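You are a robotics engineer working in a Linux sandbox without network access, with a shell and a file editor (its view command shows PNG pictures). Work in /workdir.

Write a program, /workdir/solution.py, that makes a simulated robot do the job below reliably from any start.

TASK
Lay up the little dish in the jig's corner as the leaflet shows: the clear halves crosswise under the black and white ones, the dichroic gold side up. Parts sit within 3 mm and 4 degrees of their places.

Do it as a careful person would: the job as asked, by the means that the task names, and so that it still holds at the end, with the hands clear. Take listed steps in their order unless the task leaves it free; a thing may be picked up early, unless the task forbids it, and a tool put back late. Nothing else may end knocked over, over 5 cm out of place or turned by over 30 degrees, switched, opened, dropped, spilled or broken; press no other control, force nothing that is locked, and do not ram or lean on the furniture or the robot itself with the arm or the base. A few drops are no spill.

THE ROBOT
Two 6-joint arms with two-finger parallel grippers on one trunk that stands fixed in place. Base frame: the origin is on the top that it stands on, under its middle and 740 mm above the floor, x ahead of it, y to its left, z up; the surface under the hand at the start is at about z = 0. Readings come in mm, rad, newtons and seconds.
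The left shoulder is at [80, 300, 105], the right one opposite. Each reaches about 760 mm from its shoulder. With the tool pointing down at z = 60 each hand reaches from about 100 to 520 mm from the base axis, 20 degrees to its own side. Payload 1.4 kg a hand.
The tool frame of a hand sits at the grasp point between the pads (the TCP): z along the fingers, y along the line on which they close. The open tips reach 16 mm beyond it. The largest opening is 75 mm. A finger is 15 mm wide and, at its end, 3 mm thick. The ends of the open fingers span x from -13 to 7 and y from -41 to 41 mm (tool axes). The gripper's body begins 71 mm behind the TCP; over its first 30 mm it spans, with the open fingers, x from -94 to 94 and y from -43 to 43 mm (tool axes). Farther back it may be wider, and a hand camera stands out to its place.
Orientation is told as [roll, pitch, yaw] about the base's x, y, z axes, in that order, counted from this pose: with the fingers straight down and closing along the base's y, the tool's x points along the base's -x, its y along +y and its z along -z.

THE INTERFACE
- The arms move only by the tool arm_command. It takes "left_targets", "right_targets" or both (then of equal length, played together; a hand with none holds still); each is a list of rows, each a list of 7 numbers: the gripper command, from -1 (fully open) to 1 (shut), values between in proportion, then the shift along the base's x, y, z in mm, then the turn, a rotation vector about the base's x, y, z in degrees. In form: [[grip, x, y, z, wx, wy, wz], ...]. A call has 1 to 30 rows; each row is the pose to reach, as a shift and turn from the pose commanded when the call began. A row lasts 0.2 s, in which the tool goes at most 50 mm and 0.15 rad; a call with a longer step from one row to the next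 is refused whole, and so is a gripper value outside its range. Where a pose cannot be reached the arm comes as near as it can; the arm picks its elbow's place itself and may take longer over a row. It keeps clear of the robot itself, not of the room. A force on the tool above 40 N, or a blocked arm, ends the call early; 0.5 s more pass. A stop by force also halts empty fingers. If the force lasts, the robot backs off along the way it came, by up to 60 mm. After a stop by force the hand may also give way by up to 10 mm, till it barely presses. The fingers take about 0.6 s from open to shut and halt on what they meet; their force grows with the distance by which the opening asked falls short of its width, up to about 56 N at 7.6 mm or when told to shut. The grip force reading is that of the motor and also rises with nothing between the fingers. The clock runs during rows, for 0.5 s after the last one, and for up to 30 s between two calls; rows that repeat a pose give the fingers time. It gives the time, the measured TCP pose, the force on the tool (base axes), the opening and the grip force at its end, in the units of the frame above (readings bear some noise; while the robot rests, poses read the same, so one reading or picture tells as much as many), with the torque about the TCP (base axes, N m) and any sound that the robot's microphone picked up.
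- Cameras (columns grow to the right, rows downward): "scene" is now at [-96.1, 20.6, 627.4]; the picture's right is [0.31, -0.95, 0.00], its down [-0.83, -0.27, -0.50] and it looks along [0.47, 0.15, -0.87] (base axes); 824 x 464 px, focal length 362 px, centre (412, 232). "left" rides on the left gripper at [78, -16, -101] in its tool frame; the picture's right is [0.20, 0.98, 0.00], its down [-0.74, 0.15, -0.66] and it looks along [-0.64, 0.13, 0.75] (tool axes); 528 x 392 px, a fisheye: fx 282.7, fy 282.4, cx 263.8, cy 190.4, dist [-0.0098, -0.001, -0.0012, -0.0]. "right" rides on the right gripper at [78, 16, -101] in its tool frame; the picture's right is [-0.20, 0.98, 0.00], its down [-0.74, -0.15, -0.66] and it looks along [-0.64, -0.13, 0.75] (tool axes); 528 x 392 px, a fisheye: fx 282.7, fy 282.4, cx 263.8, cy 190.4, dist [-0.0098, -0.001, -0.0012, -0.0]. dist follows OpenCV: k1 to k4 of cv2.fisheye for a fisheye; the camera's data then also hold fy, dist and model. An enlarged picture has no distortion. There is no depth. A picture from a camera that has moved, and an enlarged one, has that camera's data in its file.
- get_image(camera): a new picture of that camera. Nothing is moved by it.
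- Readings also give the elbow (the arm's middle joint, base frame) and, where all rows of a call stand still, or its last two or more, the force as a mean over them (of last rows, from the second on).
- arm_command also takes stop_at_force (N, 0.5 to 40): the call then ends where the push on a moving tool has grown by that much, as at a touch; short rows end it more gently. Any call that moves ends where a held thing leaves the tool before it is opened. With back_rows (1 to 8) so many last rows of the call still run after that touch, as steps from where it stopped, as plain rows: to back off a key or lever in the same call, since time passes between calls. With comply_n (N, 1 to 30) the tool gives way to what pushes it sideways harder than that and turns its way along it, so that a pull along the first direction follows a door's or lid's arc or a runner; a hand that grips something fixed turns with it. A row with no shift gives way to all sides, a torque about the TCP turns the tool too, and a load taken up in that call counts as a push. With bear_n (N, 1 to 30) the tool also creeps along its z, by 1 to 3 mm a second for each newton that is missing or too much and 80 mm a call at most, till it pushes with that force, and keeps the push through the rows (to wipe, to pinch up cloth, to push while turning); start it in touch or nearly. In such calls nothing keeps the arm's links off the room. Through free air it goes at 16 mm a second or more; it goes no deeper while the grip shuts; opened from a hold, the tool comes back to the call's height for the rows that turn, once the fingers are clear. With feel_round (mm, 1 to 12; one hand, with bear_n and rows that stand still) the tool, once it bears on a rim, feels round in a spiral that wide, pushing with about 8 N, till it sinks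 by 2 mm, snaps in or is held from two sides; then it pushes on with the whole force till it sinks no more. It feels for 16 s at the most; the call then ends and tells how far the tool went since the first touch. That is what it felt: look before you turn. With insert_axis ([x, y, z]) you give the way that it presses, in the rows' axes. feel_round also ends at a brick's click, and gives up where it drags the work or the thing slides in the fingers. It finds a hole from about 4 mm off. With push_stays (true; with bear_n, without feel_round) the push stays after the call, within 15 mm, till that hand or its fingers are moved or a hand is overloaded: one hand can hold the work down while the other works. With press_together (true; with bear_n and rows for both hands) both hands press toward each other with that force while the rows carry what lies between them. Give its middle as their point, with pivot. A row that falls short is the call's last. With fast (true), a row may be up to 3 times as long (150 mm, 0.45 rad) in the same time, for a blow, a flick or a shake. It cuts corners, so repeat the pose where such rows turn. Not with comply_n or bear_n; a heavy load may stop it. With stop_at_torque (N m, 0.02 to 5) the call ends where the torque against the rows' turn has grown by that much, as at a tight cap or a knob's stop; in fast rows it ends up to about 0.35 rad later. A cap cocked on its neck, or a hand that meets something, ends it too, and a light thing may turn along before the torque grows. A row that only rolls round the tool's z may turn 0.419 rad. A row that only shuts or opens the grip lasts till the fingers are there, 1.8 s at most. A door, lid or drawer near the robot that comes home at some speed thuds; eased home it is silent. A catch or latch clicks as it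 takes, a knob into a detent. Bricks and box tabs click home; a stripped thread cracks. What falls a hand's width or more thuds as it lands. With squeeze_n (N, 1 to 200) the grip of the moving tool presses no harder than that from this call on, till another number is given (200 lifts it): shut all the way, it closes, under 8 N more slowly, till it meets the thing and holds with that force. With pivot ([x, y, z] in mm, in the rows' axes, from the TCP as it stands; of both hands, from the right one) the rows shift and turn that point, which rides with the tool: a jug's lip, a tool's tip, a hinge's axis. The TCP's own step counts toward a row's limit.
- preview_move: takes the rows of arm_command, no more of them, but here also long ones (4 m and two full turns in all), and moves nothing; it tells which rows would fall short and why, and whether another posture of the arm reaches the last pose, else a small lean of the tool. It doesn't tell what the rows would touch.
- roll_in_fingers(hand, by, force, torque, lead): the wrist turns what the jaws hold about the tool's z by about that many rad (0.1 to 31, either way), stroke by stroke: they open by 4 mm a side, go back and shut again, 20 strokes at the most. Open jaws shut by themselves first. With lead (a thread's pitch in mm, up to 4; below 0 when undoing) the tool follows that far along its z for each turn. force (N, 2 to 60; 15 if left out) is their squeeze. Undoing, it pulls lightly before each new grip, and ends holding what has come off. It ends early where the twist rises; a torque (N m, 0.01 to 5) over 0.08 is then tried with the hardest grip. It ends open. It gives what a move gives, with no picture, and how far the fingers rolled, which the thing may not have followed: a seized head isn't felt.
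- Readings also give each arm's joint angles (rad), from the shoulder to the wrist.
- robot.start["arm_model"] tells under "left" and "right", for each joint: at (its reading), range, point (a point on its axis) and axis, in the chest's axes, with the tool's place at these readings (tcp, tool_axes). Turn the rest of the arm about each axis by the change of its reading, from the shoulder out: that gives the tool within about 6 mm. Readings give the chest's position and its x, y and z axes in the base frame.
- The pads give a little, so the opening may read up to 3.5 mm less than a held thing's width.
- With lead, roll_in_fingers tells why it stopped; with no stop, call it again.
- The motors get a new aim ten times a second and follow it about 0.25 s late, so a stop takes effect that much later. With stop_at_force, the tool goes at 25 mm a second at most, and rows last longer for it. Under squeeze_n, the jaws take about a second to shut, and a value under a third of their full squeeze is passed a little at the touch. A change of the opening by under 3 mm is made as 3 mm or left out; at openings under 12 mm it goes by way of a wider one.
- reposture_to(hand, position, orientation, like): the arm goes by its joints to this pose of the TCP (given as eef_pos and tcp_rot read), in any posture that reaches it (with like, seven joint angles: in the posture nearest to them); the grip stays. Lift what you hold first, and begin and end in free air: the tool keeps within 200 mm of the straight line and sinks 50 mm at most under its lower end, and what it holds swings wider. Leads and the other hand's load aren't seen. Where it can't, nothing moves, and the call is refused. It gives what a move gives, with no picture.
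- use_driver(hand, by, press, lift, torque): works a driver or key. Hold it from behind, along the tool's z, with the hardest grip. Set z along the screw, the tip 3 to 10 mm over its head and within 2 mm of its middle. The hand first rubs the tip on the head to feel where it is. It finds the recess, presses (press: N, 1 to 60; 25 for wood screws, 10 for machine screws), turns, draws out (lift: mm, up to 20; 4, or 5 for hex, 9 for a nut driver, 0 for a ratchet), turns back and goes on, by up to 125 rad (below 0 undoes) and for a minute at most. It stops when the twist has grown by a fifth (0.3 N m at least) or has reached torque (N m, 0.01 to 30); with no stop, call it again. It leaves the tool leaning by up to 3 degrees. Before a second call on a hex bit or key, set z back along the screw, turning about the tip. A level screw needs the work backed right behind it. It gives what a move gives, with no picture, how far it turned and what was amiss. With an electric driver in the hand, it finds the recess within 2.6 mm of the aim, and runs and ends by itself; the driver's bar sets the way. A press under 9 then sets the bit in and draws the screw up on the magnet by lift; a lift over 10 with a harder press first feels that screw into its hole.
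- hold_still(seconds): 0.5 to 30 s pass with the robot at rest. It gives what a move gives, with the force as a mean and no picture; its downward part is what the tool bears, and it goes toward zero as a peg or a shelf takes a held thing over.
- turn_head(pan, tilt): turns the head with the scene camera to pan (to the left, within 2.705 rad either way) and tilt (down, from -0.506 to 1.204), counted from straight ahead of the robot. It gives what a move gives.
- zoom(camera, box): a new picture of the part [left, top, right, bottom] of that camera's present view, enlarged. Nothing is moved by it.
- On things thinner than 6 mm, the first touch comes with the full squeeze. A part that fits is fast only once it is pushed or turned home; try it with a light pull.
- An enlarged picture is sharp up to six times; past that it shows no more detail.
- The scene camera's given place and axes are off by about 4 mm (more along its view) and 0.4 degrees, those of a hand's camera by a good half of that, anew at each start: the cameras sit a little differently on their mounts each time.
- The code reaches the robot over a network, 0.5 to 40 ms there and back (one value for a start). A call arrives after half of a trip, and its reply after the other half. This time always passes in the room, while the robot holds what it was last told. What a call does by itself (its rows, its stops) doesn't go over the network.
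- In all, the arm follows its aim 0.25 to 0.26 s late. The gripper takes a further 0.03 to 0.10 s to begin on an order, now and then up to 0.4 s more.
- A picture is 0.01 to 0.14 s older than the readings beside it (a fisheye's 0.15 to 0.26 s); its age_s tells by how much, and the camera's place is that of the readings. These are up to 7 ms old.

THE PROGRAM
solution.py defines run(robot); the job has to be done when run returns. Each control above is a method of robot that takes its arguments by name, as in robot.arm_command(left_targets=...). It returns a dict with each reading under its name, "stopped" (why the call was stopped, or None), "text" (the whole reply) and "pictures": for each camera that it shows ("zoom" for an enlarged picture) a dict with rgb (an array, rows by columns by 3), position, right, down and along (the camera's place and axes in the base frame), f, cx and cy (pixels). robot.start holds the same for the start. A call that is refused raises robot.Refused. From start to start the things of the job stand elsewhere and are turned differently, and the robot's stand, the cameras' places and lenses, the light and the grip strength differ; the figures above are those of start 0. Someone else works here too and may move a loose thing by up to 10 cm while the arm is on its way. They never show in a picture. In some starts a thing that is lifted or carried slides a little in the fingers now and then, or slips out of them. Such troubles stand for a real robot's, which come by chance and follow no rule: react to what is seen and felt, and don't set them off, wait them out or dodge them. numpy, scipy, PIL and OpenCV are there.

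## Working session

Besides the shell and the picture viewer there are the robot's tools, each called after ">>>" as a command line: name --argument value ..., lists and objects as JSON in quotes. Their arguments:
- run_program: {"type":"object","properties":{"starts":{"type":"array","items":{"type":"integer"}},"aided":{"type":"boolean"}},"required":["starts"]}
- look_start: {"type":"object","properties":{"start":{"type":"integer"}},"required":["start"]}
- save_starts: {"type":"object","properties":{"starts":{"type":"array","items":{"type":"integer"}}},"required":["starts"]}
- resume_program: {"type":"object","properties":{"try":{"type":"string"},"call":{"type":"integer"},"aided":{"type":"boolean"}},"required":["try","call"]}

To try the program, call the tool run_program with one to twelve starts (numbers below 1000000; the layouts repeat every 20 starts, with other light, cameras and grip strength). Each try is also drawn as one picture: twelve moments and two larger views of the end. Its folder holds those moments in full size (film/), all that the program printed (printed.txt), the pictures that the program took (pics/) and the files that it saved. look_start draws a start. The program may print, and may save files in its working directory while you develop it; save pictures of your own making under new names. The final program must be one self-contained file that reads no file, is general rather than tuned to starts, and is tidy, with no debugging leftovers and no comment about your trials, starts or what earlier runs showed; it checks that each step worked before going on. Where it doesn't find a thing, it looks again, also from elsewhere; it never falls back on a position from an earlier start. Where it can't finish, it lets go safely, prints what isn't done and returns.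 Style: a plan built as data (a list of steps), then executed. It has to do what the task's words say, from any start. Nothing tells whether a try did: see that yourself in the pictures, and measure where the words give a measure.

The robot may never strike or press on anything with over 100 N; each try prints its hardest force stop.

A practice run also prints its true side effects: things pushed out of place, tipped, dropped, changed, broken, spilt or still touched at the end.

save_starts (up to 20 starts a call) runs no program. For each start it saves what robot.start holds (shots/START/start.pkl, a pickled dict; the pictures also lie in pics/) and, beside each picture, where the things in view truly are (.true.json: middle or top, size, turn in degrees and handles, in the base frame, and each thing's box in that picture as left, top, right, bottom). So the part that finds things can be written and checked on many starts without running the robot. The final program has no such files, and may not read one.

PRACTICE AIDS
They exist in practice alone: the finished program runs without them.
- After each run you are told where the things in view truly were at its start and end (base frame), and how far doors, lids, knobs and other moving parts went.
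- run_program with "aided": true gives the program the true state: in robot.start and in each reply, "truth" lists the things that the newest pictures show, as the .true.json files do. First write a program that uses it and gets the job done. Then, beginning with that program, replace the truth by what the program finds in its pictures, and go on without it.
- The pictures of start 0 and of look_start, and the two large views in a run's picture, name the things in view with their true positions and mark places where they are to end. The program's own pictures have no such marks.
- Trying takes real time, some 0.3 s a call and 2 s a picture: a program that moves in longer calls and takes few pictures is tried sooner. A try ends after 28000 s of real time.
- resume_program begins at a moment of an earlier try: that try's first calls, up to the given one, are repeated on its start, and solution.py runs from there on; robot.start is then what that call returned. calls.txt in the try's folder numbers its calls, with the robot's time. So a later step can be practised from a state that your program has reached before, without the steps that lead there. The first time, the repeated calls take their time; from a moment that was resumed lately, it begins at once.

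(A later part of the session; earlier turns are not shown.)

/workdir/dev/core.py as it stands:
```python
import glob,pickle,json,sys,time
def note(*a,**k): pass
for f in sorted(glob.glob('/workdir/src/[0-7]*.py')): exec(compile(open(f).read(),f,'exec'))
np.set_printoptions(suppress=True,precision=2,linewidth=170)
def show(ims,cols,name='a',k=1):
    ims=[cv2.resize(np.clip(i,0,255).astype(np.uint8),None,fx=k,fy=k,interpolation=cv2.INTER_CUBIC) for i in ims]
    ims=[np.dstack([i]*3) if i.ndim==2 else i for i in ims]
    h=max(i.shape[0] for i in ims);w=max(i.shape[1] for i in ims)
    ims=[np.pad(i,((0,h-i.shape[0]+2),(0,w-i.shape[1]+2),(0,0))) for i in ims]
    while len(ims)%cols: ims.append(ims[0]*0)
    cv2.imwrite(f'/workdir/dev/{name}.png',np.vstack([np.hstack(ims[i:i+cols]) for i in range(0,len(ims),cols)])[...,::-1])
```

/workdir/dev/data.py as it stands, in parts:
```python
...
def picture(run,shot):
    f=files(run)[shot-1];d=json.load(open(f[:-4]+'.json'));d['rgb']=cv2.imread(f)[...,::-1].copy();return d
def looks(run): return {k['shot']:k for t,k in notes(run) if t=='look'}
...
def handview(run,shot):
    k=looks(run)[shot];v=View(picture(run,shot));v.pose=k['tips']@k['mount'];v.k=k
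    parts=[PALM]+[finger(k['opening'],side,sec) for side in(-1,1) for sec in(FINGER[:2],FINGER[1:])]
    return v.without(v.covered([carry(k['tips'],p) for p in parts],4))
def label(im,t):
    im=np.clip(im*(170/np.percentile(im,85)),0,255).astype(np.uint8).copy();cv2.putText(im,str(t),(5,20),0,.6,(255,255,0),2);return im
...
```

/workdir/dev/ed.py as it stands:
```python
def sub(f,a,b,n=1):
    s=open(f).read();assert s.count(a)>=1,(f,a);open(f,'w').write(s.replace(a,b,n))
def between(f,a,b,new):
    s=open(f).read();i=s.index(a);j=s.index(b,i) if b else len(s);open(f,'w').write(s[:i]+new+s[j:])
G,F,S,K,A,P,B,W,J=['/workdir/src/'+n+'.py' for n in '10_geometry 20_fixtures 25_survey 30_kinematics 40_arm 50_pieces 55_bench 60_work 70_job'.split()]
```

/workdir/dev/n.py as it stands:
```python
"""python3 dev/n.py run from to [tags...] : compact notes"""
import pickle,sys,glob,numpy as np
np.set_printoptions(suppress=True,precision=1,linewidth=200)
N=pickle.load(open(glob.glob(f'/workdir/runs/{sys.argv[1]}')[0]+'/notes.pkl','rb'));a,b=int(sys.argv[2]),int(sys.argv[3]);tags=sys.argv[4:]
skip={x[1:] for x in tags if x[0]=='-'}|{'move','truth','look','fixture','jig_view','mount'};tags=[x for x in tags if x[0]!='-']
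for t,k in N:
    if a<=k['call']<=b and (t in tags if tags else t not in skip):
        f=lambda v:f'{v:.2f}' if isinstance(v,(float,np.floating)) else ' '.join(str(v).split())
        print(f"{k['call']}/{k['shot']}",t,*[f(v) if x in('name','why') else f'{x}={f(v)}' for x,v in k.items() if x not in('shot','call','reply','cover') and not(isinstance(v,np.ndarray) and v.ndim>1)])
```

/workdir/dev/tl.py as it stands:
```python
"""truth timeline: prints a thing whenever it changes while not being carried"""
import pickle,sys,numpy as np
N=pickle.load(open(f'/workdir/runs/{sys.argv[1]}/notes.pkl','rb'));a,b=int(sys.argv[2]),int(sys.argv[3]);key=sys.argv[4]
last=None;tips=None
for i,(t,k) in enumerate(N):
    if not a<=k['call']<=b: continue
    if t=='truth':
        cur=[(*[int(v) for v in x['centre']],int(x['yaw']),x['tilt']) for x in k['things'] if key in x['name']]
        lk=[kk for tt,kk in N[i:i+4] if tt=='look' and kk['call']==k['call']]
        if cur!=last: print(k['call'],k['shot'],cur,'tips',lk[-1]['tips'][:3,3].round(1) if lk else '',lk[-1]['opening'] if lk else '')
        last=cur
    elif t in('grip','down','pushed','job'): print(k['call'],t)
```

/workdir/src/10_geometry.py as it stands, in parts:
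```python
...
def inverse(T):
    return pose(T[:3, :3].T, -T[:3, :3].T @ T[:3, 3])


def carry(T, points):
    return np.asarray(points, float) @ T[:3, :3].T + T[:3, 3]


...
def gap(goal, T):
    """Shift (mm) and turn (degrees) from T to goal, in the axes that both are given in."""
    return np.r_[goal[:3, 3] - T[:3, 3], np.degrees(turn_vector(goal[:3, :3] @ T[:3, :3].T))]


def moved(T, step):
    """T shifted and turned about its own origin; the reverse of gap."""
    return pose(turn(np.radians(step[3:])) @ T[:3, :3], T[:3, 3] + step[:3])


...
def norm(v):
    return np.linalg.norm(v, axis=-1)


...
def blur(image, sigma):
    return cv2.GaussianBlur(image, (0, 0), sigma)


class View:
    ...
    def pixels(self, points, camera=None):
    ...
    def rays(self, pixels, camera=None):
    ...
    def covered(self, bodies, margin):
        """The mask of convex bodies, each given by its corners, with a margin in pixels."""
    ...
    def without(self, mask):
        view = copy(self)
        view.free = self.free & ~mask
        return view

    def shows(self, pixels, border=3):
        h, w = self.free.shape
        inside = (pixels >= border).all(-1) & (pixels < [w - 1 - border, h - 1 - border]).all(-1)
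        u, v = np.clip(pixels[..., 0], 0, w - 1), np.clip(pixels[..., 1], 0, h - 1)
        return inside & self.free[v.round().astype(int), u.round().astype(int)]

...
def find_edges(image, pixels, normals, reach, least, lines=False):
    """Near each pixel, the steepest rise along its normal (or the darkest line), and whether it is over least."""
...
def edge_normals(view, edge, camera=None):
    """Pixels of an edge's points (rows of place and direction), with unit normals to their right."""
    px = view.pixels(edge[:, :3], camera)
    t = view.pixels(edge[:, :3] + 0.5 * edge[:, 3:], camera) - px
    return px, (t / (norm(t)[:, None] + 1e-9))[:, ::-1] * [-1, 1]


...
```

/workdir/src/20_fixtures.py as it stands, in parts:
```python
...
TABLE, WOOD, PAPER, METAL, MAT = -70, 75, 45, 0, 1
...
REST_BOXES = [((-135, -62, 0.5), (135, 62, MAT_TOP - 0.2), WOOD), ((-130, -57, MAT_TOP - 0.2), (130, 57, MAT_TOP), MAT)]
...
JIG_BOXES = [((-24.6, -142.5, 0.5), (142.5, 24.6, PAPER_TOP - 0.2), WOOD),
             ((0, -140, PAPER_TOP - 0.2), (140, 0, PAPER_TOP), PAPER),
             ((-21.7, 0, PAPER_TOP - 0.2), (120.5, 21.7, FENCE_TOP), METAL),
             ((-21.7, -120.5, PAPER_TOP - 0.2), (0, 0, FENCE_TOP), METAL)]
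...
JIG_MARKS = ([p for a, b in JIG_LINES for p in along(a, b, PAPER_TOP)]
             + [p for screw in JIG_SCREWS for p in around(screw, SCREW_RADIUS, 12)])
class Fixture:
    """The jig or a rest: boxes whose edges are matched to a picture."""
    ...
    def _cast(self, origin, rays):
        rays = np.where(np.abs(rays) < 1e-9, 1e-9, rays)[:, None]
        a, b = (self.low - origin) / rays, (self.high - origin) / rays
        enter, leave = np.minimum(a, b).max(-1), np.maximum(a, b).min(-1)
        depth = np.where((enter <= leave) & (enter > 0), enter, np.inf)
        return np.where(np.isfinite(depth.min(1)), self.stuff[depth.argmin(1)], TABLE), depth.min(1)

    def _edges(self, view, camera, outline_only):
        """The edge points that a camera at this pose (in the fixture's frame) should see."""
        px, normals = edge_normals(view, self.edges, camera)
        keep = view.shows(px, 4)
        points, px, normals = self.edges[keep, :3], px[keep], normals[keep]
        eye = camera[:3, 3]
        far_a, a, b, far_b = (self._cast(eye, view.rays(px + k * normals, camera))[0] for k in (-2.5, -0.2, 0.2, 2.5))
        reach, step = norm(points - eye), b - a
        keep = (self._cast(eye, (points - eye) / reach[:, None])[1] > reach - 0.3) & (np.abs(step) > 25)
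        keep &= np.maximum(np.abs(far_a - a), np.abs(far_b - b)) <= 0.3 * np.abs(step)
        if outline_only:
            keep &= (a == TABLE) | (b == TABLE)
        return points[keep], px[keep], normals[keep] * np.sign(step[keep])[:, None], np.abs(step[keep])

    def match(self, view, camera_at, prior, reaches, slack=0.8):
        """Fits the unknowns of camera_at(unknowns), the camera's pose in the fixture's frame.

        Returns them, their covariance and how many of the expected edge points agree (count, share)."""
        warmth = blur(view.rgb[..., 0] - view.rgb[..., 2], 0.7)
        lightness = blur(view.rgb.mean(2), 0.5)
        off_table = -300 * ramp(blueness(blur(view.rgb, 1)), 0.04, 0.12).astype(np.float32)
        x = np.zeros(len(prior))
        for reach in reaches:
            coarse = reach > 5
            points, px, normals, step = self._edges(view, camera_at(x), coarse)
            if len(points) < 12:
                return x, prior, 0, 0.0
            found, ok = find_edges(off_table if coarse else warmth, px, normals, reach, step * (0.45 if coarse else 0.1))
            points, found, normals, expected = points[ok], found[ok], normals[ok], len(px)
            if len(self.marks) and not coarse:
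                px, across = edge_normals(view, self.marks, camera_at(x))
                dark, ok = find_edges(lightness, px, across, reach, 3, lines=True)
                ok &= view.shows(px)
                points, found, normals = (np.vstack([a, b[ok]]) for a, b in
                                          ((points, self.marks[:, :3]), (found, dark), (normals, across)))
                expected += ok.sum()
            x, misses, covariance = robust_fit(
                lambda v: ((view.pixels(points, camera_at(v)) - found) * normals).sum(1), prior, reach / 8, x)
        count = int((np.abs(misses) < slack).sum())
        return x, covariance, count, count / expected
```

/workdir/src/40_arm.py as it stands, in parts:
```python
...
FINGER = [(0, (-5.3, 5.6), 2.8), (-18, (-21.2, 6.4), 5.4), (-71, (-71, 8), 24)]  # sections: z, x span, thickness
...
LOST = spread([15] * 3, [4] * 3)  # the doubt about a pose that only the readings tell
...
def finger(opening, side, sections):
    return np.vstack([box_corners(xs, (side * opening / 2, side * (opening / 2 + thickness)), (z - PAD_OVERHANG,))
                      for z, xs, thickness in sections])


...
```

```bash
cd /workdir && python3 dev/n.py 016_start37 318 357 grasp look released steer TROUBLE | cut -c1-210; cat > dev/v2.py <<'E'
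"""shows shots: python3 dev/v2.py run shot..."""
exec(open('/workdir/dev/data.py').read())
show([label(picture(sys.argv[1],int(s))['rgb'].astype(float),s) for s in sys.argv[2:]],3)
E
python3 dev/n.py 016_start47 200 260 grasp released steer TROUBLE gripped load state confirm search| cut -c1-170
```

```text
318/100 released slim bar at=[ 25.2 -87.9 19.6] tips=21.13
323/102 grasp oblong side=right shift=0 angle=0 gap=8.00 lean=0 at=[ 261.9 -203.8 19. ] to=[148. 52. 0.]
323/102 grasp oblong side=left shift=0 angle=0 gap=8.00 lean=0 at=[148. 52. 0.] to=[343.7 169.6 18. ]
326/103 look side=right rest step=[ -1.5 -10.4 0.5 -2.2 -0.8 -0.8] sd=[2.8 0.5 1.5 0.4 2.1 0.1] count=241 share=0.88 opening=75.00
329/104 look side=right rest step=[ 0.4 0.1 -0.1 -0. 0.5 0.2] sd=[1. 0.3 1.1 0.2 1.3 0.1] count=185 share=0.81 opening=37.00
329/104 steer k=1.00 off=[ 1. -0.2 1.2 -0. 0.4 0.4] strain=1.25
331/105 look side=right rest step=[ 0.8 -0.6 -0.6 0. 0.4 -0.1] sd=[0.6 0.2 0.9 0.2 1.1 0.1] count=166 share=0.85 opening=37.00
331/105 steer k=1.00 off=[ 0.7 0.3 -0. 0.2 0.5 0.3] strain=0.60
336/106 look side=right rest step=[-2.3 0.3 -2.6 -0.2 0.2 0.3] sd=[ 5.7 11.8 4.1 1.3 2.4 1.1] count=146 share=0.87 opening=20.20
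338/107 look side=right rest step=[-0.7 0.1 -0.3 -0.2 -0.3 -0.1] sd=[ 4.9 12. 3.2 0.9 2.2 1. ] count=102 share=0.87 opening=20.20
338/107 steer k=1.00 off=[-2. 0.9 1.8 -0.2 -0.4 0.1] strain=2.13
343/108 look side=right rest step=[-0.6 0.1 -0.6 -0.2 -0.1 0. ] sd=[ 4.6 12.1 3.1 0.8 2.1 1. ] count=97 share=0.95 opening=20.20
343/108 steer k=1.00 off=[-0.2 -0.8 -0.9 -0.4 -0. -0.3] strain=-3.70
345/109 look side=right rest step=[-0.4 0.1 -0. -0. -0. 0.1] sd=[ 4.5 12.1 3. 0.8 2.1 1. ] count=93 share=0.93 opening=20.20
345/109 steer k=1.10 off=[-0.3 0.6 -0.6 -0.1 0. 0. ] strain=-4.32
346/109 released oblong at=[ 141.1 -238.1 2.2] tips=1.97
350/110 grasp oblong side=left shift=0 angle=0 gap=8.00 lean=0 at=[147.7 52.6 0. ] to=[343.7 169.6 18. ]
353/111 look side=left rest step=[ 2.7 -0.4 -1.5 0.4 -0.4 0.1] sd=[10. 21.5 6.3 2.6 4.6 2.1] count=93 share=1.00 opening=74.60
356/112 look side=left rest step=[ 1.4 -0.2 0.8 0.4 0.8 0.2] sd=[ 9. 21.5 5.4 2. 4.1 1.8] count=46 share=0.98 opening=38.60
356/112 look side=left jig step=[ 0.3 4.4 1.3 -0.4 0.5 -0.5] sd=[3.8 2.1 4.8 0.9 2.6 1.2] count=48 share=0.89 opening=38.60
356/112 TROUBLE the left hand can't make out where it is
204/66 confirm clear half pro=0.46 contra=0.00 d=[0. 0. 0. 0. 0. 0.]
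204/66 confirm clear half pro=0.12 contra=0.00 d=[0. 0. 0. 0. 0. 0.]
204/66 state errors=[('cle', 0.0, 0.0, 0.0), ('cle', 0.0, 0.0, 0.0)]
204/66 grasp black half side=right shift=0 angle=0 gap=8.00 lean=0 at=[ 137.6 -147.9 19. ] to=[ 328.5 -180.3 15. ]
208/67 confirm black half pro=0.95 contra=0.05 d=[ 3. -2.1 -0. 0. 0. -0.2]
211/68 confirm black half pro=0.99 contra=0.01 d=[ 0. 0.4 -0. -0. -0. 0.2]
211/68 steer k=1.00 off=[ 0.7 -1.9 2.4 -0.5 -0.7 -0.3] strain=0.90
214/69 steer k=1.00 off=[ 0.7 0.2 0.3 0.1 -0.1 0. ] strain=0.18
216/69 gripped black half opening=49.50 off=[ 0.1 -0.7 -0.2] tips=0.07
219/70 load black half pro=0.61 contra=0.02 d=[-0.5 -0.1 0.2 -0. 1.6 -0.1]
221/71 load black half pro=0.61 contra=0.02 d=[-0.3 -0.1 0.2 -0. -0.5 -0. ]
221/71 steer k=1.00 off=[-0.2 -2.8 -0.3 1.8 -0.2 -0.2] strain=-0.22
223/72 load black half pro=0.61 contra=0.04 d=[-0.3 0. 0.1 -0. -0.8 -0. ]
223/72 steer k=1.10 off=[ 1. -2. 1.7 1.6 -1.1 -0.2] strain=0.63
225/73 load black half pro=0.61 contra=0.04 d=[ 0. 0.1 0.2 -0. 0.3 -0.1]
225/73 steer k=1.20 off=[ 1.2 -3. 2.6 0.6 -0.2 -0.1] strain=2.98
227/74 load black half pro=0.61 contra=0.03 d=[ 0.1 -0.1 0.1 -0. 0. 0. ]
227/74 steer k=1.30 off=[ 1.3 -4.9 3.4 0.7 0. -0.1] strain=5.94
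230/75 load black half pro=0.61 contra=0.03 d=[-0.1 -0. 0.1 -0. 0.1 0.1]
230/75 steer k=1.40 off=[-0.2 0.1 -0. 0.3 0.2 0.2] strain=2.94
232/76 steer k=1.00 off=[-0.3 0.1 11.2 0. -0.2 0.1] strain=10.98
233/76 TROUBLE something is under the fingers
237/76 released black half at=[ 34.2 -57. 26.7] tips=28.09
245/81 search black half radius=85 pro=1.00 contra=0.00 at=[ 325. -178.6 15. ] yaw=-0.38 tilt=0.06
246/82 confirm black half pro=1.00 contra=0.00 d=[ 0.1 -0.8 -0. 0.1 0. 0.3]
246/82 state errors=[('cle', 0.0, 0.0, 0.0), ('cle', 0.0, 0.0, 0.0), ('bla', 8.1, 9.5, -0.3)]
251/84 steer k=1.00 off=[-0.5 1.6 1.6 -0.1 -0.2 0.2] strain=0.90
254/85 steer k=1.00 off=[-0.8 1.4 2.9 0.4 -0. 0.1] strain=6.37
```

```bash
cd /workdir && cat dev/mv.py; python3 dev/mv.py 016_start47 216 260 black | cut -c1-200; python3 dev/v2.py 016_start47 70 72 74 76 84 85
```

```text
"""moves with grip/opening: python3 dev/mv.py run from to key"""
exec(open('/workdir/dev/data.py').read())
np.set_printoptions(precision=1)
run=sys.argv[1];a,b=int(sys.argv[2]),int(sys.argv[3]);key=sys.argv[4:]
for t,k in notes(run):
    if not a<=k['call']<=b: continue
    if t=='move': s=k['side'];r=k['reply'];print(k['call'],s[0],'g',round(k['last'][0],2),k['last'][1:4],'op',r[s+'_opening'],'ff',r[s+'_finger_force'],'F',r[s+'_contact_force'],k['stopped'] or '',r.get('sound',''))
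    if t=='look': print(k['call'],k['shot'],'look tips',k['tips'][:3,3],k['count'],round(k['share'],2))
    if t=='truth' and key:
        cur=[(x['name'][:5],*[int(v) for v in x['centre']],int(x['yaw']),x['tilt']) for x in k['things'] if any(y in x['name'] for y in key)]
        if cur!=globals().get('last'): print('   ',cur)
        last=cur
    [('black', 144, -151, 21, -118, 0)]
216 r g 1.0 [0. 0. 0.] op 49.5 ff 10.2 F [0.2, -0.5, 0.0]  
    [('black', 144, -151, 48, -117, 0)]
217 r g 1.0 [-0.1 -0.2 29.7] op 49.5 ff 10.2 F [1.0, 0.2, -1.4]  
    [('black', 331, -202, 51, 90, 1)]
218 r g 1.0 [182.3 -49.7   0.9] op 49.5 ff 11.2 F [-1.4, -0.4, -1.1]  
219 70 look tips [ 326.7 -192.5   57.4] 84 0.4
    [('black', 331, -192, 19, 90, 1)]
220 r g 1.0 [ -0.1  12.5 -33.1] op 49.5 ff 10.1 F [0.8, 0.8, -0.1]  
221 71 look tips [ 327.4 -182.9   24.8] 100 0.59
    [('black', 332, -189, 20, 90, 3)]
222 r g 1.0 [0.8 3.5 1. ] op 49.5 ff 10.5 F [4.2, 0.4, 0.9]  
223 72 look tips [ 328.4 -182.    26.8] 100 0.58
    [('black', 332, -188, 20, 90, 4)]
224 r g 1.0 [-0.6  2.4 -1.6] op 49.5 ff 10.4 F [-1.5, -1.9, 1.5]  
225 73 look tips [ 328.6 -183.2   27.7] 93 0.6
    [('black', 333, -188, 21, 90, 6)]
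226 r g 1.0 [-0.7  3.4 -2.7] op 49.5 ff 10.1 F [-1.1, -2.7, 2.3]  
227 74 look tips [ 328.7 -185.    28.6] 93 0.62
    [('black', 332, -188, 21, 90, 6)]
228 r g 1.0 [-0.1 -0.   5. ] op 49.5 ff 10.0 F [0.4, -1.4, 0.4]  
    [('black', 331, -182, 21, 90, 6)]
229 r g 1.0 [-1.3  5.1 -1.6] op 49.5 ff 10.8 F [0.2, -2.4, 1.0]  
230 75 look tips [ 327.2 -180.    28.6] 100 0.58
231 r g 1.0 [ -0.6  -0.3 -12.2] op 49.5 ff 9.9 F [4.2, -0.1, 9.7]  
232 76 look tips [ 327.1 -180.    28.4] 98 0.57
233 r g 1.0 [ 0.9  0.4 10.6] op 49.5 ff 10.0 F [-0.2, -2.0, 2.7]  
234 r g 1.0 [ -1.   -0.4 -12.2] op 49.5 ff 9.8 F [4.3, 0.0, 10.9]  
235 r g 1.0 [-0.3  0.1 -9.8] op 49.5 ff 9.9 F [1.8, -1.2, 16.7]  
    [('black', 331, -182, 20, 90, 6)]
236 r g 1.0 [-0.1  0.2 -9.1] op 49.5 ff 9.5 F [-0.8, -2.6, 21.0]  
    [('black', 331, -183, 17, 90, 0)]
237 r g -0.49 [0. 0. 0.] op 56.1 ff 0.0 F [-1.2, -3.4, 20.2]  
238 r g -0.49 [ 1.   0.4 16.2] op 56.1 ff 0.0 F [-1.2, -4.7, 11.4]  
239 r g -0.49 [ 1.1  0.5 52.2] op 56.4 ff 0.1 F [0.1, -0.5, -2.2]  
240 r g -0.49 [ -75.5 -199.8   77.8] op 56.4 ff 0.1 F [0.2, 0.8, -1.6]  
247 r g -0.49 [ 75.2 156.8 -88.2] op 56.4 ff 0.1 F [-4.9, -3.3, -0.7]  
248 83 look tips [ 324.  -223.    39.9] 181 0.54
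249 r g 0.63 [0. 0. 0.] op 14.4 ff 0.1 F [-1.4, -1.1, -1.1]  
250 r g 0.63 [ -1.3   2.8 -15.3] op 14.4 ff 0.1 F [0.1, 0.1, 1.2]  
251 84 look tips [ 324.7 -217.1   27.3] 131 0.6
    [('black', 331, -183, 16, 90, 0)]
252 r g 0.63 [  0.5  -1.8 -10.9] op 14.4 ff 0.1 F [-0.1, 0.0, 3.6]  
253 r g 0.63 [ 0.4 -1.  -3.4] op 14.4 ff 0.1 F [2.3, 1.3, 5.0]  
254 85 look tips [ 324.4 -217.3   19.6] 150 0.68
255 r g 0.63 [0.7 0.2 5.9] op 14.7 ff 0.6 F [-2.0, 0.8, 2.4]  
    [('black', 331, -175, 16, 90, 0)]
256 r g -0.12 [0. 0. 0.] op 42.6 ff 0.0 F [-1.2, 0.0, 1.5]  
    [('black', 331, -180, 16, 90, 0)]
257 r g 0.13 [0. 0. 0.] op 33.6 ff 0.1 F [0.6, -0.5, 1.9]  
    [('black', 331, -180, 17, 90, 0)]
258 r g 0.13 [-0.1 -0.  14.4] op 33.6 ff 0.1 F [2.2, 1.6, -1.0]  
259 r g 0.13 [-0.1 -0.  19.5] op 33.6 ff 0.0 F [-0.8, -0.7, -0.5]  
260 r g 0.13 [-63.   50.5   4.2] op 33.6 ff 0.1 F [1.5, 0.4, 0.6]  
```

View /workdir/dev/a.png

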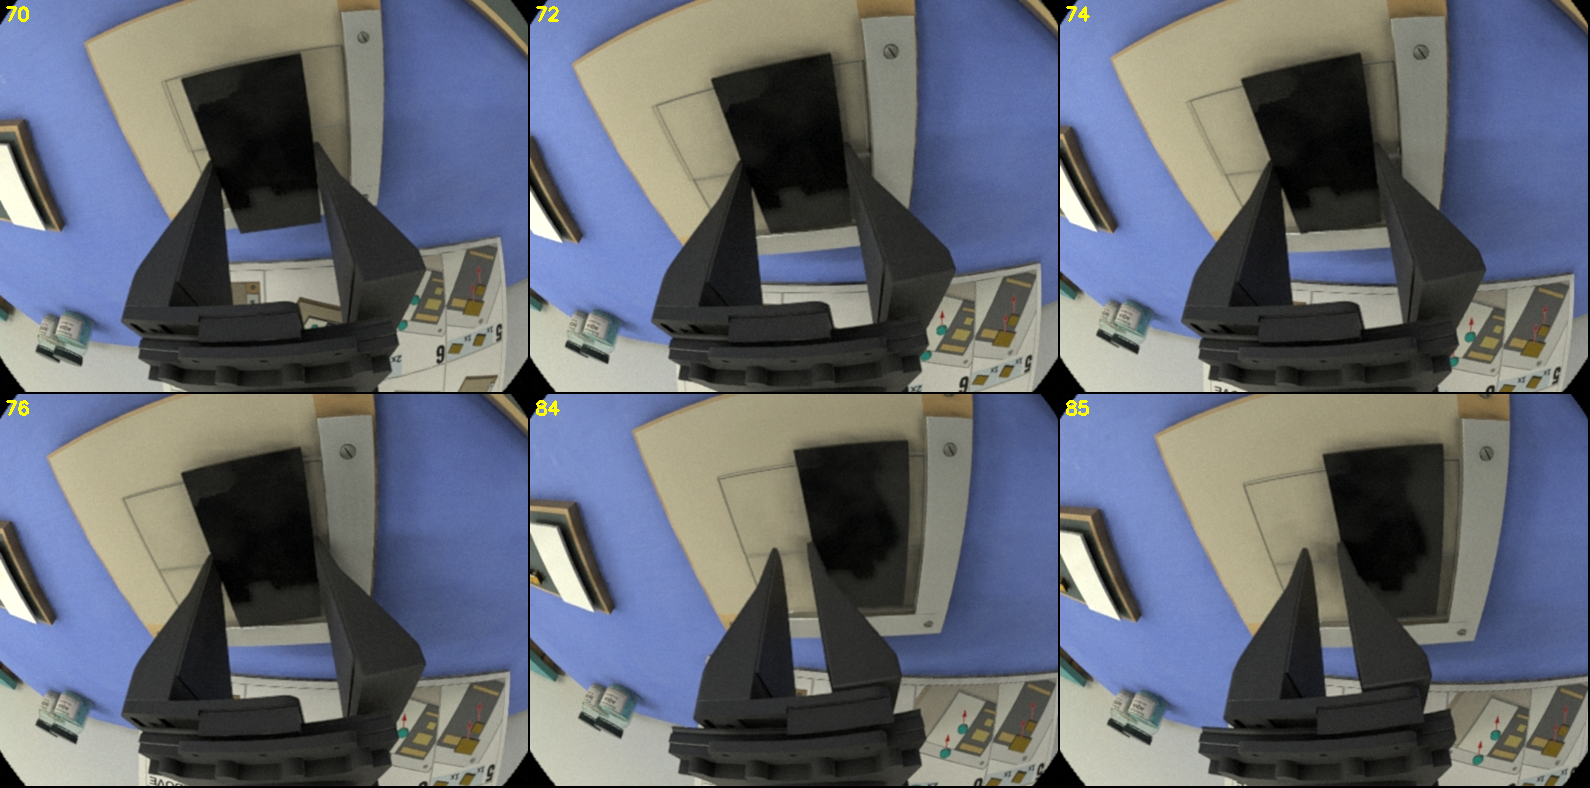

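```bash
cd /workdir && grep -h mount runs/016_start47/notes.txt; cat > dev/v3.py <<'E'
"""hand shots with the matched fixture drawn: python3 dev/v3.py run shot..."""
exec(open('/workdir/dev/data.py').read())
ims=[]
for s in map(int,sys.argv[2:]):
    v=handview(sys.argv[1],s);k=v.k;f=Fixture('jig',JIG_BOXES,k['fixture'],JIG_MARKS) if k['name']=='jig' else Fixture('rest',REST_BOXES,k['fixture'])
    im=cv2.resize(label(v.rgb,s),None,fx=1.5,fy=1.5,interpolation=cv2.INTER_CUBIC);bare=v.without(v.covered(k['cover'],5))
    pts,px,n,st=f._edges(bare,inverse(f.pose)@v.pose,False);fd,ok=find_edges(blur(v.rgb[...,0]-v.rgb[...,2],.7),px,n,3,st*.1)
    for q,g,o in zip(px,fd,ok): cv2.circle(im,tuple(int(x*1.5+.75) for x in q),1,(0,255,0) if o and norm(q-g)<.8 else (255,0,0),-1)
    if len(f.marks):
        for q in v.pixels(carry(f.pose,f.marks[:,:3])): cv2.circle(im,tuple(int(x*1.5+.75) for x in q),0,(255,0,255),-1)
    for sd in(-1,1):
        for q in v.pixels(carry(k['tips'],finger(k['opening'],sd,FINGER[:1]))): cv2.circle(im,tuple(int(x*1.5+.75) for x in q),1,(0,255,255),-1)
    ims.append(im);print(s,k['step'],k['sd'],k['count'],k['share'])
show(ims,2)
E
python3 dev/v3.py 016_start47 70 72 83 85
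```

```text
14 mount side=right shift=[-1.7  0.2  0.2] share=0.86
70 [ -0.99 -13.11   8.96   1.81  -0.02   0.09] [1.07 6.   3.51 4.23 0.76 0.48] 84 0.4
72 [ 0.45 -2.22  0.77  1.68 -0.01 -0.07] [0.29 4.89 3.08 3.56 0.27 0.2 ] 100 0.5813953488372093
83 [ 0.89 -3.8  -8.95 -2.23 -0.02  0.48] [0.18 0.5  0.16 0.39 0.18 0.11] 181 0.5355029585798816
85 [-0.74  0.7  -0.17  0.13  0.03  0.06] [0.14 0.4  0.14 0.39 0.15 0.1 ] 150 0.684931506849315
```

View /workdir/dev/a.png

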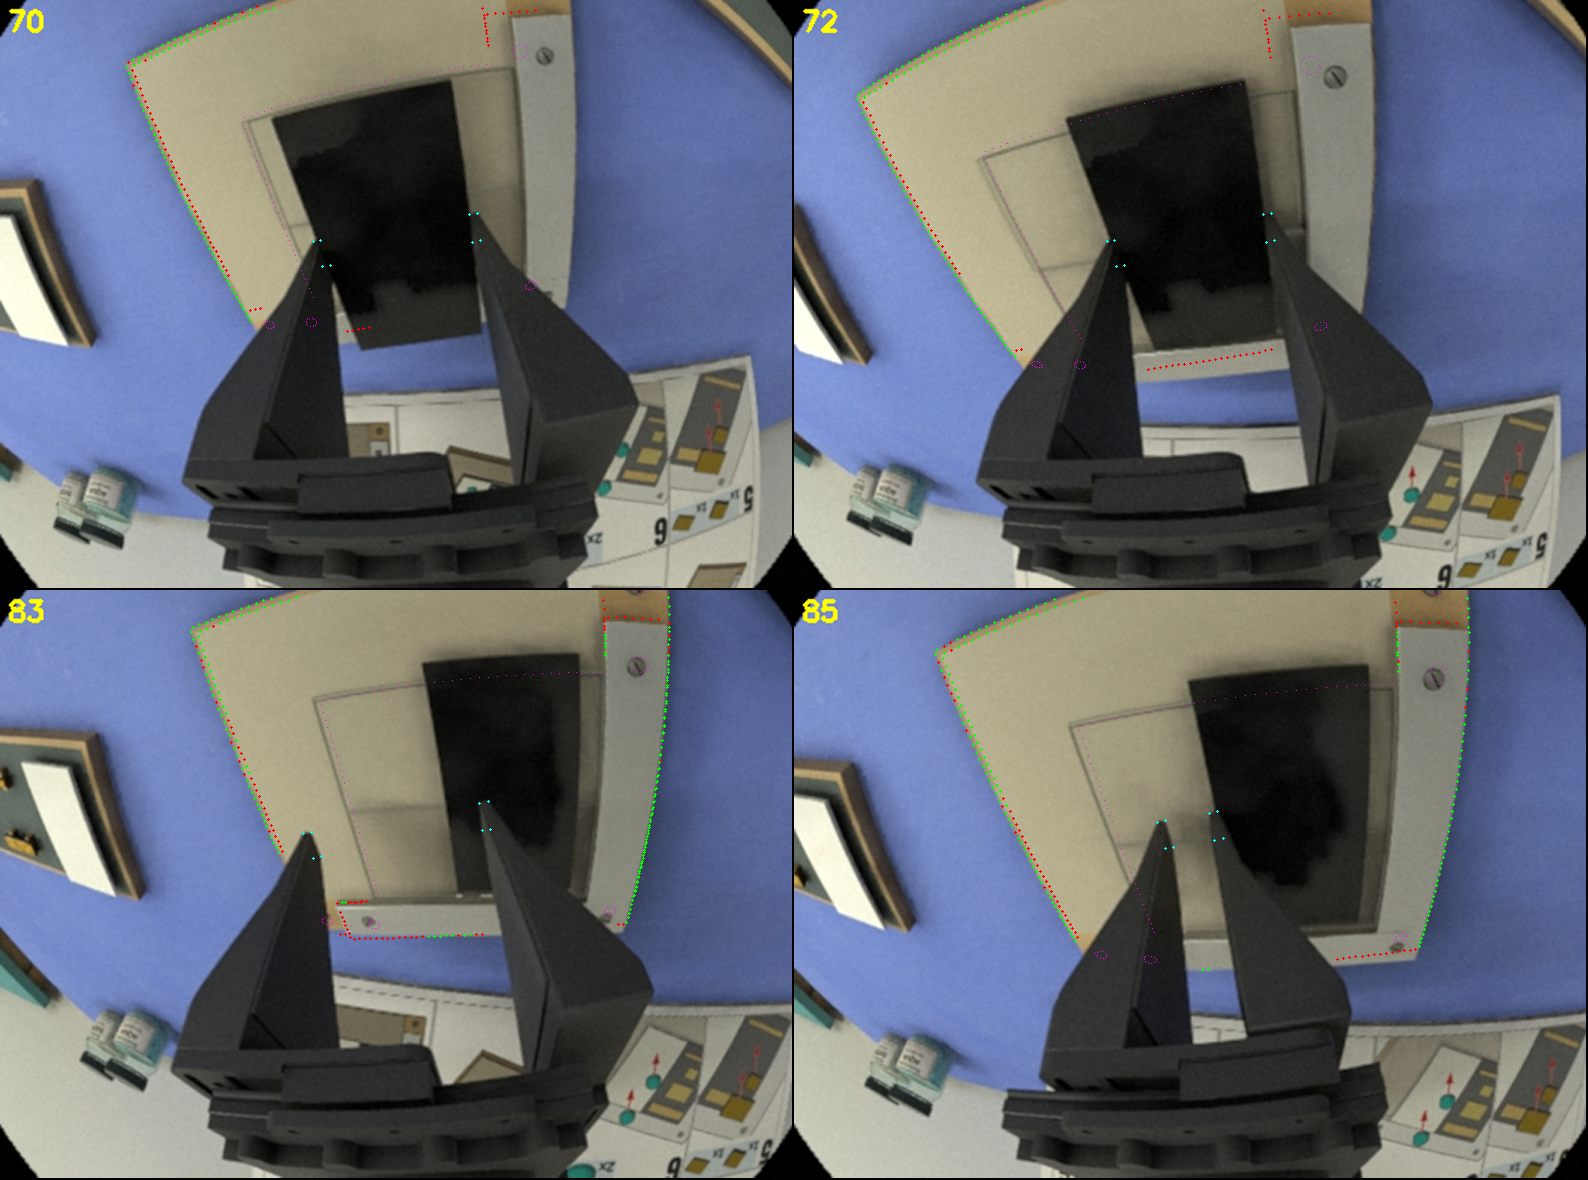

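```bash
cd /workdir && python3 - <<'E'
exec(open('/workdir/dev/ed.py').read())
between(F,'''    def _edges(self''','''    def match(''','''    def _edges(self, view, camera, outline_only):
        """The edge points that a camera at this pose (in the fixture's frame) should see, their pixels, normals and
        steps in colour, and which of them stand alone; the others are on the outline against the table."""
        px, normals = edge_normals(view, self.edges, camera)
        keep = view.shows(px, 4)
        points, px, normals = self.edges[keep, :3], px[keep], normals[keep]
        eye = camera[:3, 3]
        far_a, a, b, far_b = (self._cast(eye, view.rays(px + k * normals, camera))[0] for k in (-2.5, -0.2, 0.2, 2.5))
        reach, step = norm(points - eye), b - a
        keep = (self._cast(eye, (points - eye) / reach[:, None])[1] > reach - 0.3) & (np.abs(step) > 25)
        alone = (np.maximum(np.abs(far_a - a), np.abs(far_b - b)) <= 0.3 * np.abs(step)) & (not outline_only)
        keep &= alone | (a == TABLE) | (b == TABLE)
        return points[keep], px[keep], normals[keep] * np.sign(step[keep])[:, None], np.abs(step[keep]), alone[keep]

''')
sub(F,'''            points, px, normals, step = self._edges''','''            points, px, normals, step, alone = self._edges''')
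sub(F,'''            found, ok = find_edges(off_table if coarse else warmth, px, normals, reach, step * (0.45 if coarse else 0.1))
''','''            found, ok = find_edges(off_table, px, normals, reach, 50)
            if alone.any():
                found[alone], ok[alone] = find_edges(warmth, px[alone], normals[alone], reach, 0.1 * step[alone])
''')
E
sed -i 's/pts,px,n,st=f._edges/pts,px,n,st,al=f._edges/' dev/v3.py
cat > dev/t30.py <<'E'
"""refits hand looks from the LOST prior about the pose before the look: python3 dev/t30.py glob every"""
exec(open('/workdir/dev/data.py').read())
np.set_printoptions(precision=1)
for d in sorted(glob.glob('runs/'+sys.argv[1])):
    run=os.path.basename(d);R=[]
    for s,k in list(looks(run).items())[::int(sys.argv[2])]:
        v=handview(run,s);f=Fixture('jig',JIG_BOXES,k['fixture'],JIG_MARKS) if k['name']=='jig' else Fixture('rest',REST_BOXES,k['fixture'])
        bare=v.without(v.covered(k['cover'],5));tips=k['tips']
        x,c,n,sh=f.match(bare,lambda y:inverse(f.pose)@moved(tips,y)@k['mount'],LOST,(40,30,20,12,6,4,3,3))
        sd=np.sqrt(np.diag(c))[:3].max();R.append((k['name']=='jig',norm(x[:3]),k['count'],n,k['share'],sh,k['sd'][:3].max(),sd))
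        if k['name']=='jig' and (norm(x[:3])>1.5 or sh<.6): print(' ',run,s,x,k['count'],n,'%.2f %.2f sd %.1f %.1f'%(k['share'],sh,k['sd'][:3].max(),sd))
    R=np.array(R);np.set_printoptions(precision=2);print(run,'jig',R[R[:,0]==1,1:].mean(0),'rest',R[R[:,0]==0,1:].mean(0));np.set_printoptions(precision=1)
E
python3 dev/t30.py '016_*' 4
```

```text
  016_start37 176 [-1.3  0.6  1.1 -0.3  0.1 -0.4] 39 43 0.74 0.81 sd 5.6 4.9
016_start37 jig [  0.38 150.27 151.86   0.81   0.82   1.77   1.71] rest [  2.06 204.83 208.17   0.87   0.83   3.09   2.97]
016_start40 jig [  0.29 159.54 161.85   0.81   0.82   0.49   0.6 ] rest [  0.97 201.   223.5    0.89   0.92   0.76   0.71]
  016_start46 20 [ 0.  0.  0.  0.  0. -0.] 217 215 0.59 0.55 sd 0.3 0.3
016_start46 jig [  0.14 179.19 180.81   0.77   0.77   0.49   0.61] rest [  0.31 205.33 218.     0.81   0.82   1.1    1.1 ]
  016_start47 70 [-0.3 -9.5 -9.3  2.  -0.   0.1] 84 163 0.40 0.62 sd 6.0 0.8
  016_start47 74 [ -0.5  -0.3 -11.2  -5.4  -0.3   0.2] 93 154 0.62 0.75 sd 2.6 0.4
  016_start47 84 [ 0.   3.6 -1.1 -3.3  0.1 -0. ] 131 154 0.60 0.70 sd 0.4 0.3
  016_start47 178 [ 0.  -0.1 -0.1  0.   0.  -0.1] 152 148 0.58 0.57 sd 0.4 0.5
  016_start47 206 [-0.   0.   0.1 -0.  -0.   0. ] 151 149 0.58 0.57 sd 0.4 0.5
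016_start47 jig [  0.87 171.29 178.12   0.75   0.76   0.62   0.58] rest [  1.02 209.92 212.42   0.84   0.85   0.69   1.11]
```

```bash
cd /workdir && cat > dev/t31.py <<'E'
"""convergence of hand looks from random starts: python3 dev/t31.py glob every"""
exec(open('/workdir/dev/data.py').read())
np.set_printoptions(precision=1);rng=np.random.default_rng(1);REACH=eval(sys.argv[3]) if len(sys.argv)>3 else (40,30,20,12,6,4,3,3)
A=[];t0=time.time()
for d in sorted(glob.glob('runs/'+sys.argv[1])):
    run=os.path.basename(d)
    for s,k in [(s,k) for s,k in looks(run).items() if k['name']=='jig' and k['count']>60][::int(sys.argv[2])]:
        v=handview(run,s);f=Fixture('jig',JIG_BOXES,k['fixture'],JIG_MARKS);bare=v.without(v.covered(k['cover'],5));out=[]
        for i in range(4):
            tips=moved(k['tips'],rng.normal(0,1,6)*[6,6,5,2,2,2]*(i>0))
            x,c,n,sh=f.match(bare,lambda y:inverse(f.pose)@moved(tips,y)@k['mount'],LOST,REACH);out.append((n,sh,moved(tips,x)))
        best=max(out,key=lambda o:o[0]);e=[norm(gap(o[2],best[2])[:3]) for o in out];A+=e[1:]
        if max(e)>1.5: print(run,s,[(o[0],round(o[1],2),round(float(x),1)) for o,x in zip(out,e)])
A=np.array(A);print(len(A),(A>1).mean(),(A>2).mean(),np.median(A),(time.time()-t0)/len(A))
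E
python3 dev/t31.py '01[36]_*' 8
```

```text
013_start27 323 [(120, np.float64(0.81), 0.0), (120, np.float64(0.79), 6.3), (115, np.float64(0.78), 0.1), (115, np.float64(0.78), 0.0)]
013_start32 93 [(181, np.float64(0.7), 0.2), (178, np.float64(0.68), 1.7), (191, np.float64(0.74), 0.0), (183, np.float64(0.71), 0.3)]
016_start37 59 [(164, np.float64(0.71), 0.0), (133, np.float64(0.56), 7.1), (156, np.float64(0.67), 1.6), (165, np.float64(0.71), 0.0)]
297 0.020202020202020204 0.006734006734006734 0.04631685157078798 0.09012362531539968
```

```bash
cd /workdir && python3 dev/n.py 016_start47 325 480 grasp released TROUBLE gripped state pushed search| cut -c1-170; python3 dev/tl.py 016_start47 325 480 white | cut -c1-100;  python3 dev/n.py 016_start47 540 912 grasp released TROUBLE gripped search| cut -c1-170; python3 dev/lays.py '016_*' | cut -c1-170
```

```text
327/106 state errors=[('cle', 0.0, 0.0, 0.0), ('cle', 0.0, 0.0, 0.0), ('bla', 1.6, 0.6, -0.5), ('whi', 9.1, 5.8, 0.3)]
336/109 pushed white half side=right way=9.14 tips=11.76 want=43.61 got=43.50 yielded=7.71
349/112 pushed white half side=right way=5.77 tips=12.00 want=38.50 got=38.40 yielded=6.52
354/113 search black half radius=110 pro=0.88 contra=0.12 at=[ 331.3 -173.6 16.5] yaw=-1.52 tilt=1.95
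354/113 state errors=[('cle', 0.0, 0.0, 0.0), ('cle', 0.0, 0.0, 0.0), ('bla', 2.3, 3.2, -1.7), ('whi', 5.0, 0.0, -0.1)]
355/114 TROUBLE there is no way to take the white half
360/119 search black half radius=85 pro=0.85 contra=0.15 at=[ 331. -174.2 15. ] yaw=-2.16 tilt=0.03
361/120 search black half radius=110 pro=0.83 contra=0.17 at=[ 331.3 -174.1 15. ] yaw=-2.48 tilt=0.01
361/120 state errors=[('cle', 0.0, 0.0, 0.0), ('cle', 0.0, 0.0, 0.0), ('bla', 2.8, 3.2, -2.6), ('whi', 5.1, 0.0, -0.0)]
370/123 pushed white half side=right way=5.15 tips=12.05 want=35.53 got=35.10 yielded=3.70
383/127 pushed black half side=right way=3.21 tips=11.46 want=34.50 got=33.90 yielded=5.45
388/128 state errors=[('cle', 0.0, 0.0, 0.0), ('cle', 0.0, 0.0, 0.0), ('bla', 0.1, 1.6, -0.0), ('whi', 0.0, 0.9, -0.3)]
388/128 grasp white half side=right shift=0 angle=0 gap=3.50 lean=0 at=[ 333.8 -221.1 16.6] to=[ 328.7 -230.3 15. ]
392/129 search white half radius=12 pro=0.87 contra=0.13 at=[ 334.5 -222. 15. ] yaw=-0.17 tilt=0.01
395/130 search white half radius=12 pro=0.84 contra=0.16 at=[ 334.6 -222.1 15. ] yaw=-0.32 tilt=0.01
403/131 gripped white half opening=0.00 off=[ 0.6 0.8 -1.4] tips=2.96
407/132 search white half radius=12 pro=0.73 contra=0.09 at=[ 333.5 -236.8 15. ] yaw=-0.09 tilt=0.04
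407/132 TROUBLE the white half has moved
414/137 search white half radius=85 pro=0.98 contra=0.02 at=[ 333.3 -236.4 15. ] yaw=-0.01 tilt=0.11
415/138 state errors=[('cle', 0.0, 0.0, 0.0), ('cle', 0.0, 0.0, 0.0), ('bla', 0.1, 2.3, -0.0), ('whi', 15.1, 1.3, -0.1)]
424/141 pushed white half side=right way=15.06 tips=11.67 want=58.50 got=57.90 yielded=11.99
436/144 pushed white half side=right way=1.34 tips=12.11 want=29.87 got=29.70 yielded=6.84
441/145 search black half radius=110 pro=0.87 contra=0.13 at=[ 331.9 -171.3 15. ] yaw=0.15 tilt=0.03
441/145 state errors=[('cle', 0.0, 0.0, 0.0), ('cle', 0.0, 0.0, 0.0), ('bla', 0.0, 2.6, -0.0), ('whi', 4.2, 1.1, -0.3)]
452/148 pushed white half side=right way=4.23 tips=11.61 want=34.25 got=34.20 yielded=6.82
463/151 pushed white half side=right way=1.08 tips=12.06 want=29.67 got=29.10 yielded=3.71
468/152 search black half radius=110 pro=0.86 contra=0.14 at=[ 333.2 -171.4 15. ] yaw=-0.11 tilt=0.06
468/152 state errors=[('cle', 0.0, 0.0, 0.0), ('cle', 0.0, 0.0, 0.0), ('bla', 0.1, 1.3, -0.3), ('whi', 4.2, 0.0, -0.1)]
476/155 pushed white half side=right way=4.21 tips=11.79 want=35.70 got=35.10 yielded=4.92
325 105 [(334, -234, 17, -90, 0)] tips  
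336 109 [(334, -230, 17, -90, 0)] tips  
336 pushed
337 109 [(334, -229, 17, -90, 0)] tips  
349 112 [(340, -230, 17, -90, 0)] tips  
349 pushed
370 123 [(340, -225, 16, -90, 0)] tips  
370 pushed
371 123 [(340, -225, 17, -90, 0)] tips  
383 pushed
396 130 [(340, -225, 16, -90, 0)] tips  
404 131 [(339, -240, 17, -90, 2)] tips  
405 131 [(339, -240, 17, -90, 0)] tips  
424 141 [(339, -233, 17, -90, 0)] tips  
424 pushed
425 141 [(339, -229, 17, -90, 0)] tips  
436 pushed
452 pushed
463 151 [(340, -229, 17, -90, 0)] tips  
463 pushed
476 155 [(340, -226, 17, -90, 0)] tips  
476 pushed
542/173 released broad bar at=[ 25.5 -13.9 18.5] tips=19.37
546/174 grasp broad bar side=right shift=0 angle=0 gap=3.50 lean=0 at=[ 370.6 -174.2 18. ] to=[ 370.5 -171.1 18. ]
561/178 gripped broad bar opening=11.10 off=[-0.5 -0.2 -0.1] tips=1.51
562/178 TROUBLE the broad bar slipped out of the fingers
563/178 released broad bar at=[ 27.2 -14.8 33.1] tips=34.73
571/183 search broad bar radius=85 pro=1.00 contra=0.00 at=[ 369.6 -174.4 18.1] yaw=89.49 tilt=0.01
572/184 grasp broad bar side=right shift=0 angle=0 gap=3.50 lean=0 at=[ 370.1 -174.3 18.1] to=[ 370.5 -171.1 18. ]
588/188 gripped broad bar opening=11.10 off=[ 0.9 0.2 -0.5] tips=1.77
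589/188 TROUBLE the broad bar slipped out of the fingers
590/188 released broad bar at=[ 28. -15.8 35.1] tips=36.61
606/197 search broad bar radius=85 pro=1.00 contra=0.00 at=[ 368.3 -174.6 18.1] yaw=-90.52 tilt=0.01
607/198 grasp broad bar side=right shift=0 angle=0 gap=3.50 lean=0 at=[ 368.5 -174.6 18.1] to=[ 370.5 -171.1 18. ]
626/204 gripped broad bar opening=0.30 off=[ 0.5 -0.5 -1. ] tips=2.32
634/206 gripped broad bar opening=11.10 off=[-1.1 1.4 0.3] tips=1.01
645/210 released broad bar at=[ 25.1 -14.5 19.5] tips=20.67
649/211 grasp slim bar side=right shift=0 angle=0 gap=8.00 lean=0 at=[ 263.1 -500.3 19. ] to=[ 296.5 -171.4 18. ]
659/214 gripped slim bar opening=5.40 off=[-0. -0.2 2.5] tips=-2.58
674/219 released slim bar at=[ 25.5 -88.2 22.8] tips=20.18
678/220 grasp oblong side=right shift=0 angle=0 gap=8.00 lean=0 at=[ 296.7 -585.9 19. ] to=[ 343.5 -171.2 18. ]
693/224 gripped oblong opening=20.40 off=[0.4 0.2 0.9] tips=-1.01
701/227 released oblong at=[ 25.3 -41. 21.6] tips=19.33
705/228 grasp square side=right shift=0 angle=0 gap=8.00 lean=0 at=[ 317.9 -532.1 19. ] to=[ 316.5 -171.3 18. ]
708/229 TROUBLE the square isn't where it was
730/243 search square radius=105 pro=0.96 contra=0.04 at=[ 239.9 -568.9 12. ] yaw=-22.31 tilt=0.00
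732/244 grasp square side=right shift=0 angle=0 gap=8.00 lean=0 at=[ 239.9 -568.9 12. ] to=[ 316.5 -171.3 18. ]
751/250 gripped square opening=13.20 off=[-0.3 -0.2 -0.4] tips=0.28
764/254 released square at=[ 26.1 -68.4 19.4] tips=19.71
768/255 grasp square side=right shift=0 angle=0 gap=3.50 lean=0 at=[ 311.3 -172.1 18. ] to=[ 316.5 -171.3 18. ]
789/262 gripped square opening=13.20 off=[-0.4 0.8 -1.8] tips=3.13
802/265 gripped square opening=13.20 off=[-0.4 0.6 -0.6] tips=1.87
812/269 released square at=[ 25.8 -67.8 18.6] tips=19.39
816/270 grasp pebble side=right shift=0 angle=0 gap=8.00 lean=0 at=[ 222.5 -620.2 19. ] to=[ 359.7 -221.2 18. ]
828/274 gripped pebble opening=14.70 off=[-0.1 -0.2 0.9] tips=-0.97
843/278 released pebble at=[ 76. -24.9 21.4] tips=20.40
847/279 grasp pebble side=right shift=0 angle=0 gap=3.50 lean=0 at=[ 360.5 -225.1 18. ] to=[ 359.7 -221.2 18. ]
862/283 gripped pebble opening=14.40 off=[ 0.2 -1.1 -0.7] tips=2.06
870/286 released pebble at=[ 75. -24.9 18.2] tips=19.07
874/287 grasp pebble side=right shift=0 angle=0 gap=8.00 lean=0 at=[ 279.4 -639.6 19. ] to=[ 309.7 -221.3 18. ]
895/294 gripped pebble opening=14.40 off=[ 0.4 -0.1 -1.4] tips=1.31
908/298 released pebble at=[ 76.2 -75.6 19. ] tips=20.21
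37 292 l broad  hand [ 0.1 -0.3] z 3.6 tips 3.4 head [ 0.4 -0.4] true [-0.  0.] 0.0 grip [ 0.9 -0.1  1.1] load [-0.6 -0.1  0. ] [-0.  -0.1  0. ]
37 318 l slim b hand [0.2 0.1] z 1.6 tips 3.1 head [ 1.1 -0.1] true [1. 1.] 0.0 grip [-0.6 -0.1 -0.2] load [-0.3 -0.2  0. ] [ 0.1  0.  -0. ]
47 542 r broad  hand [0.5 0.1] z 0.5 tips 1.4 head [ 3.5 -0.4] true [ 3. -0.] 0.0 grip [ 0.3 -0.9 -1. ] load [3.3 0.5 0.1] [ 0.4 -0.1 -0. ] [ 0.1 -0.  -0. ]
47 563 r broad  hand [ 2.2 -0.8] z 15.1 tips 16.7 head [ 3.6 -0.8] true [ 3. -1.] 0.0 grip [-0.5 -0.2 -0.1] load
47 590 r broad  hand [ 3.  -1.8] z 17.1 tips 18.6 head [ 3.8 -2.4] true [ 3. -2.] 0.0 grip [ 0.9  0.2 -0.5] load
47 645 r broad  hand [ 0.1 -0.5] z 1.5 tips 2.7 head [ 0.3 -0.5] true [-0. -0.] 0.0 grip [-1.1  1.4  0.3] load [-1.1  0.2 -0. ] [ 0.  -0.2 -0. ]
47 674 r slim b hand [ 0.5 -0.2] z 4.8 tips 2.2 head [ 0.5 -0.6] true [-0. -0.] 0.0 grip [-0.  -0.2  2.5] load [-0.5  0.2  0. ] [ 0.2 -0.  -0. ]
47 701 r oblong hand [ 0.3 -0. ] z 3.6 tips 1.3 head [ 0.7 -0.4] true [-0. -0.] 0.0 grip [0.4 0.2 0.9] load [-1.4  0.1  0. ] [ 0.3  0.  -0. ]
47 764 r square hand [ 1.1 -0.4] z 1.4 tips 1.7 head [ 1.2 -5.6] true [ 1. -5.] -1.0 grip [-0.3 -0.2 -0.4] load None None
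47 812 r square hand [0.8 0.2] z 0.6 tips 1.4 head [0.8 1. ] true [-0.  1.] 0.0 grip [-0.4  0.6 -0.6] load None None
47 843 r pebble hand [1.  0.1] z 3.4 tips 2.4 head [4.3 0.5] true [ 4. -0.]  grip [-0.1 -0.2  0.9] load [0.5 0.  0. ] [-0.8 -0.  -0. ]
47 870 r pebble hand [0.  0.1] z 0.2 tips 1.1 head [0.6 0.6] true [-0.  1.]  grip [ 0.2 -1.1 -0.7] load [ 0.9 -0.   0. ] [0.1 0.  0. ]
47 908 r pebble hand [ 1.2 -0.6] z 1.0 tips 2.2 head [ 1.3 -0.8] true [-0. -1.]  grip [ 0.4 -0.1 -1.4] load [-1.1 -0.  -0. ] [ 0.2 -0.   0. ]
```

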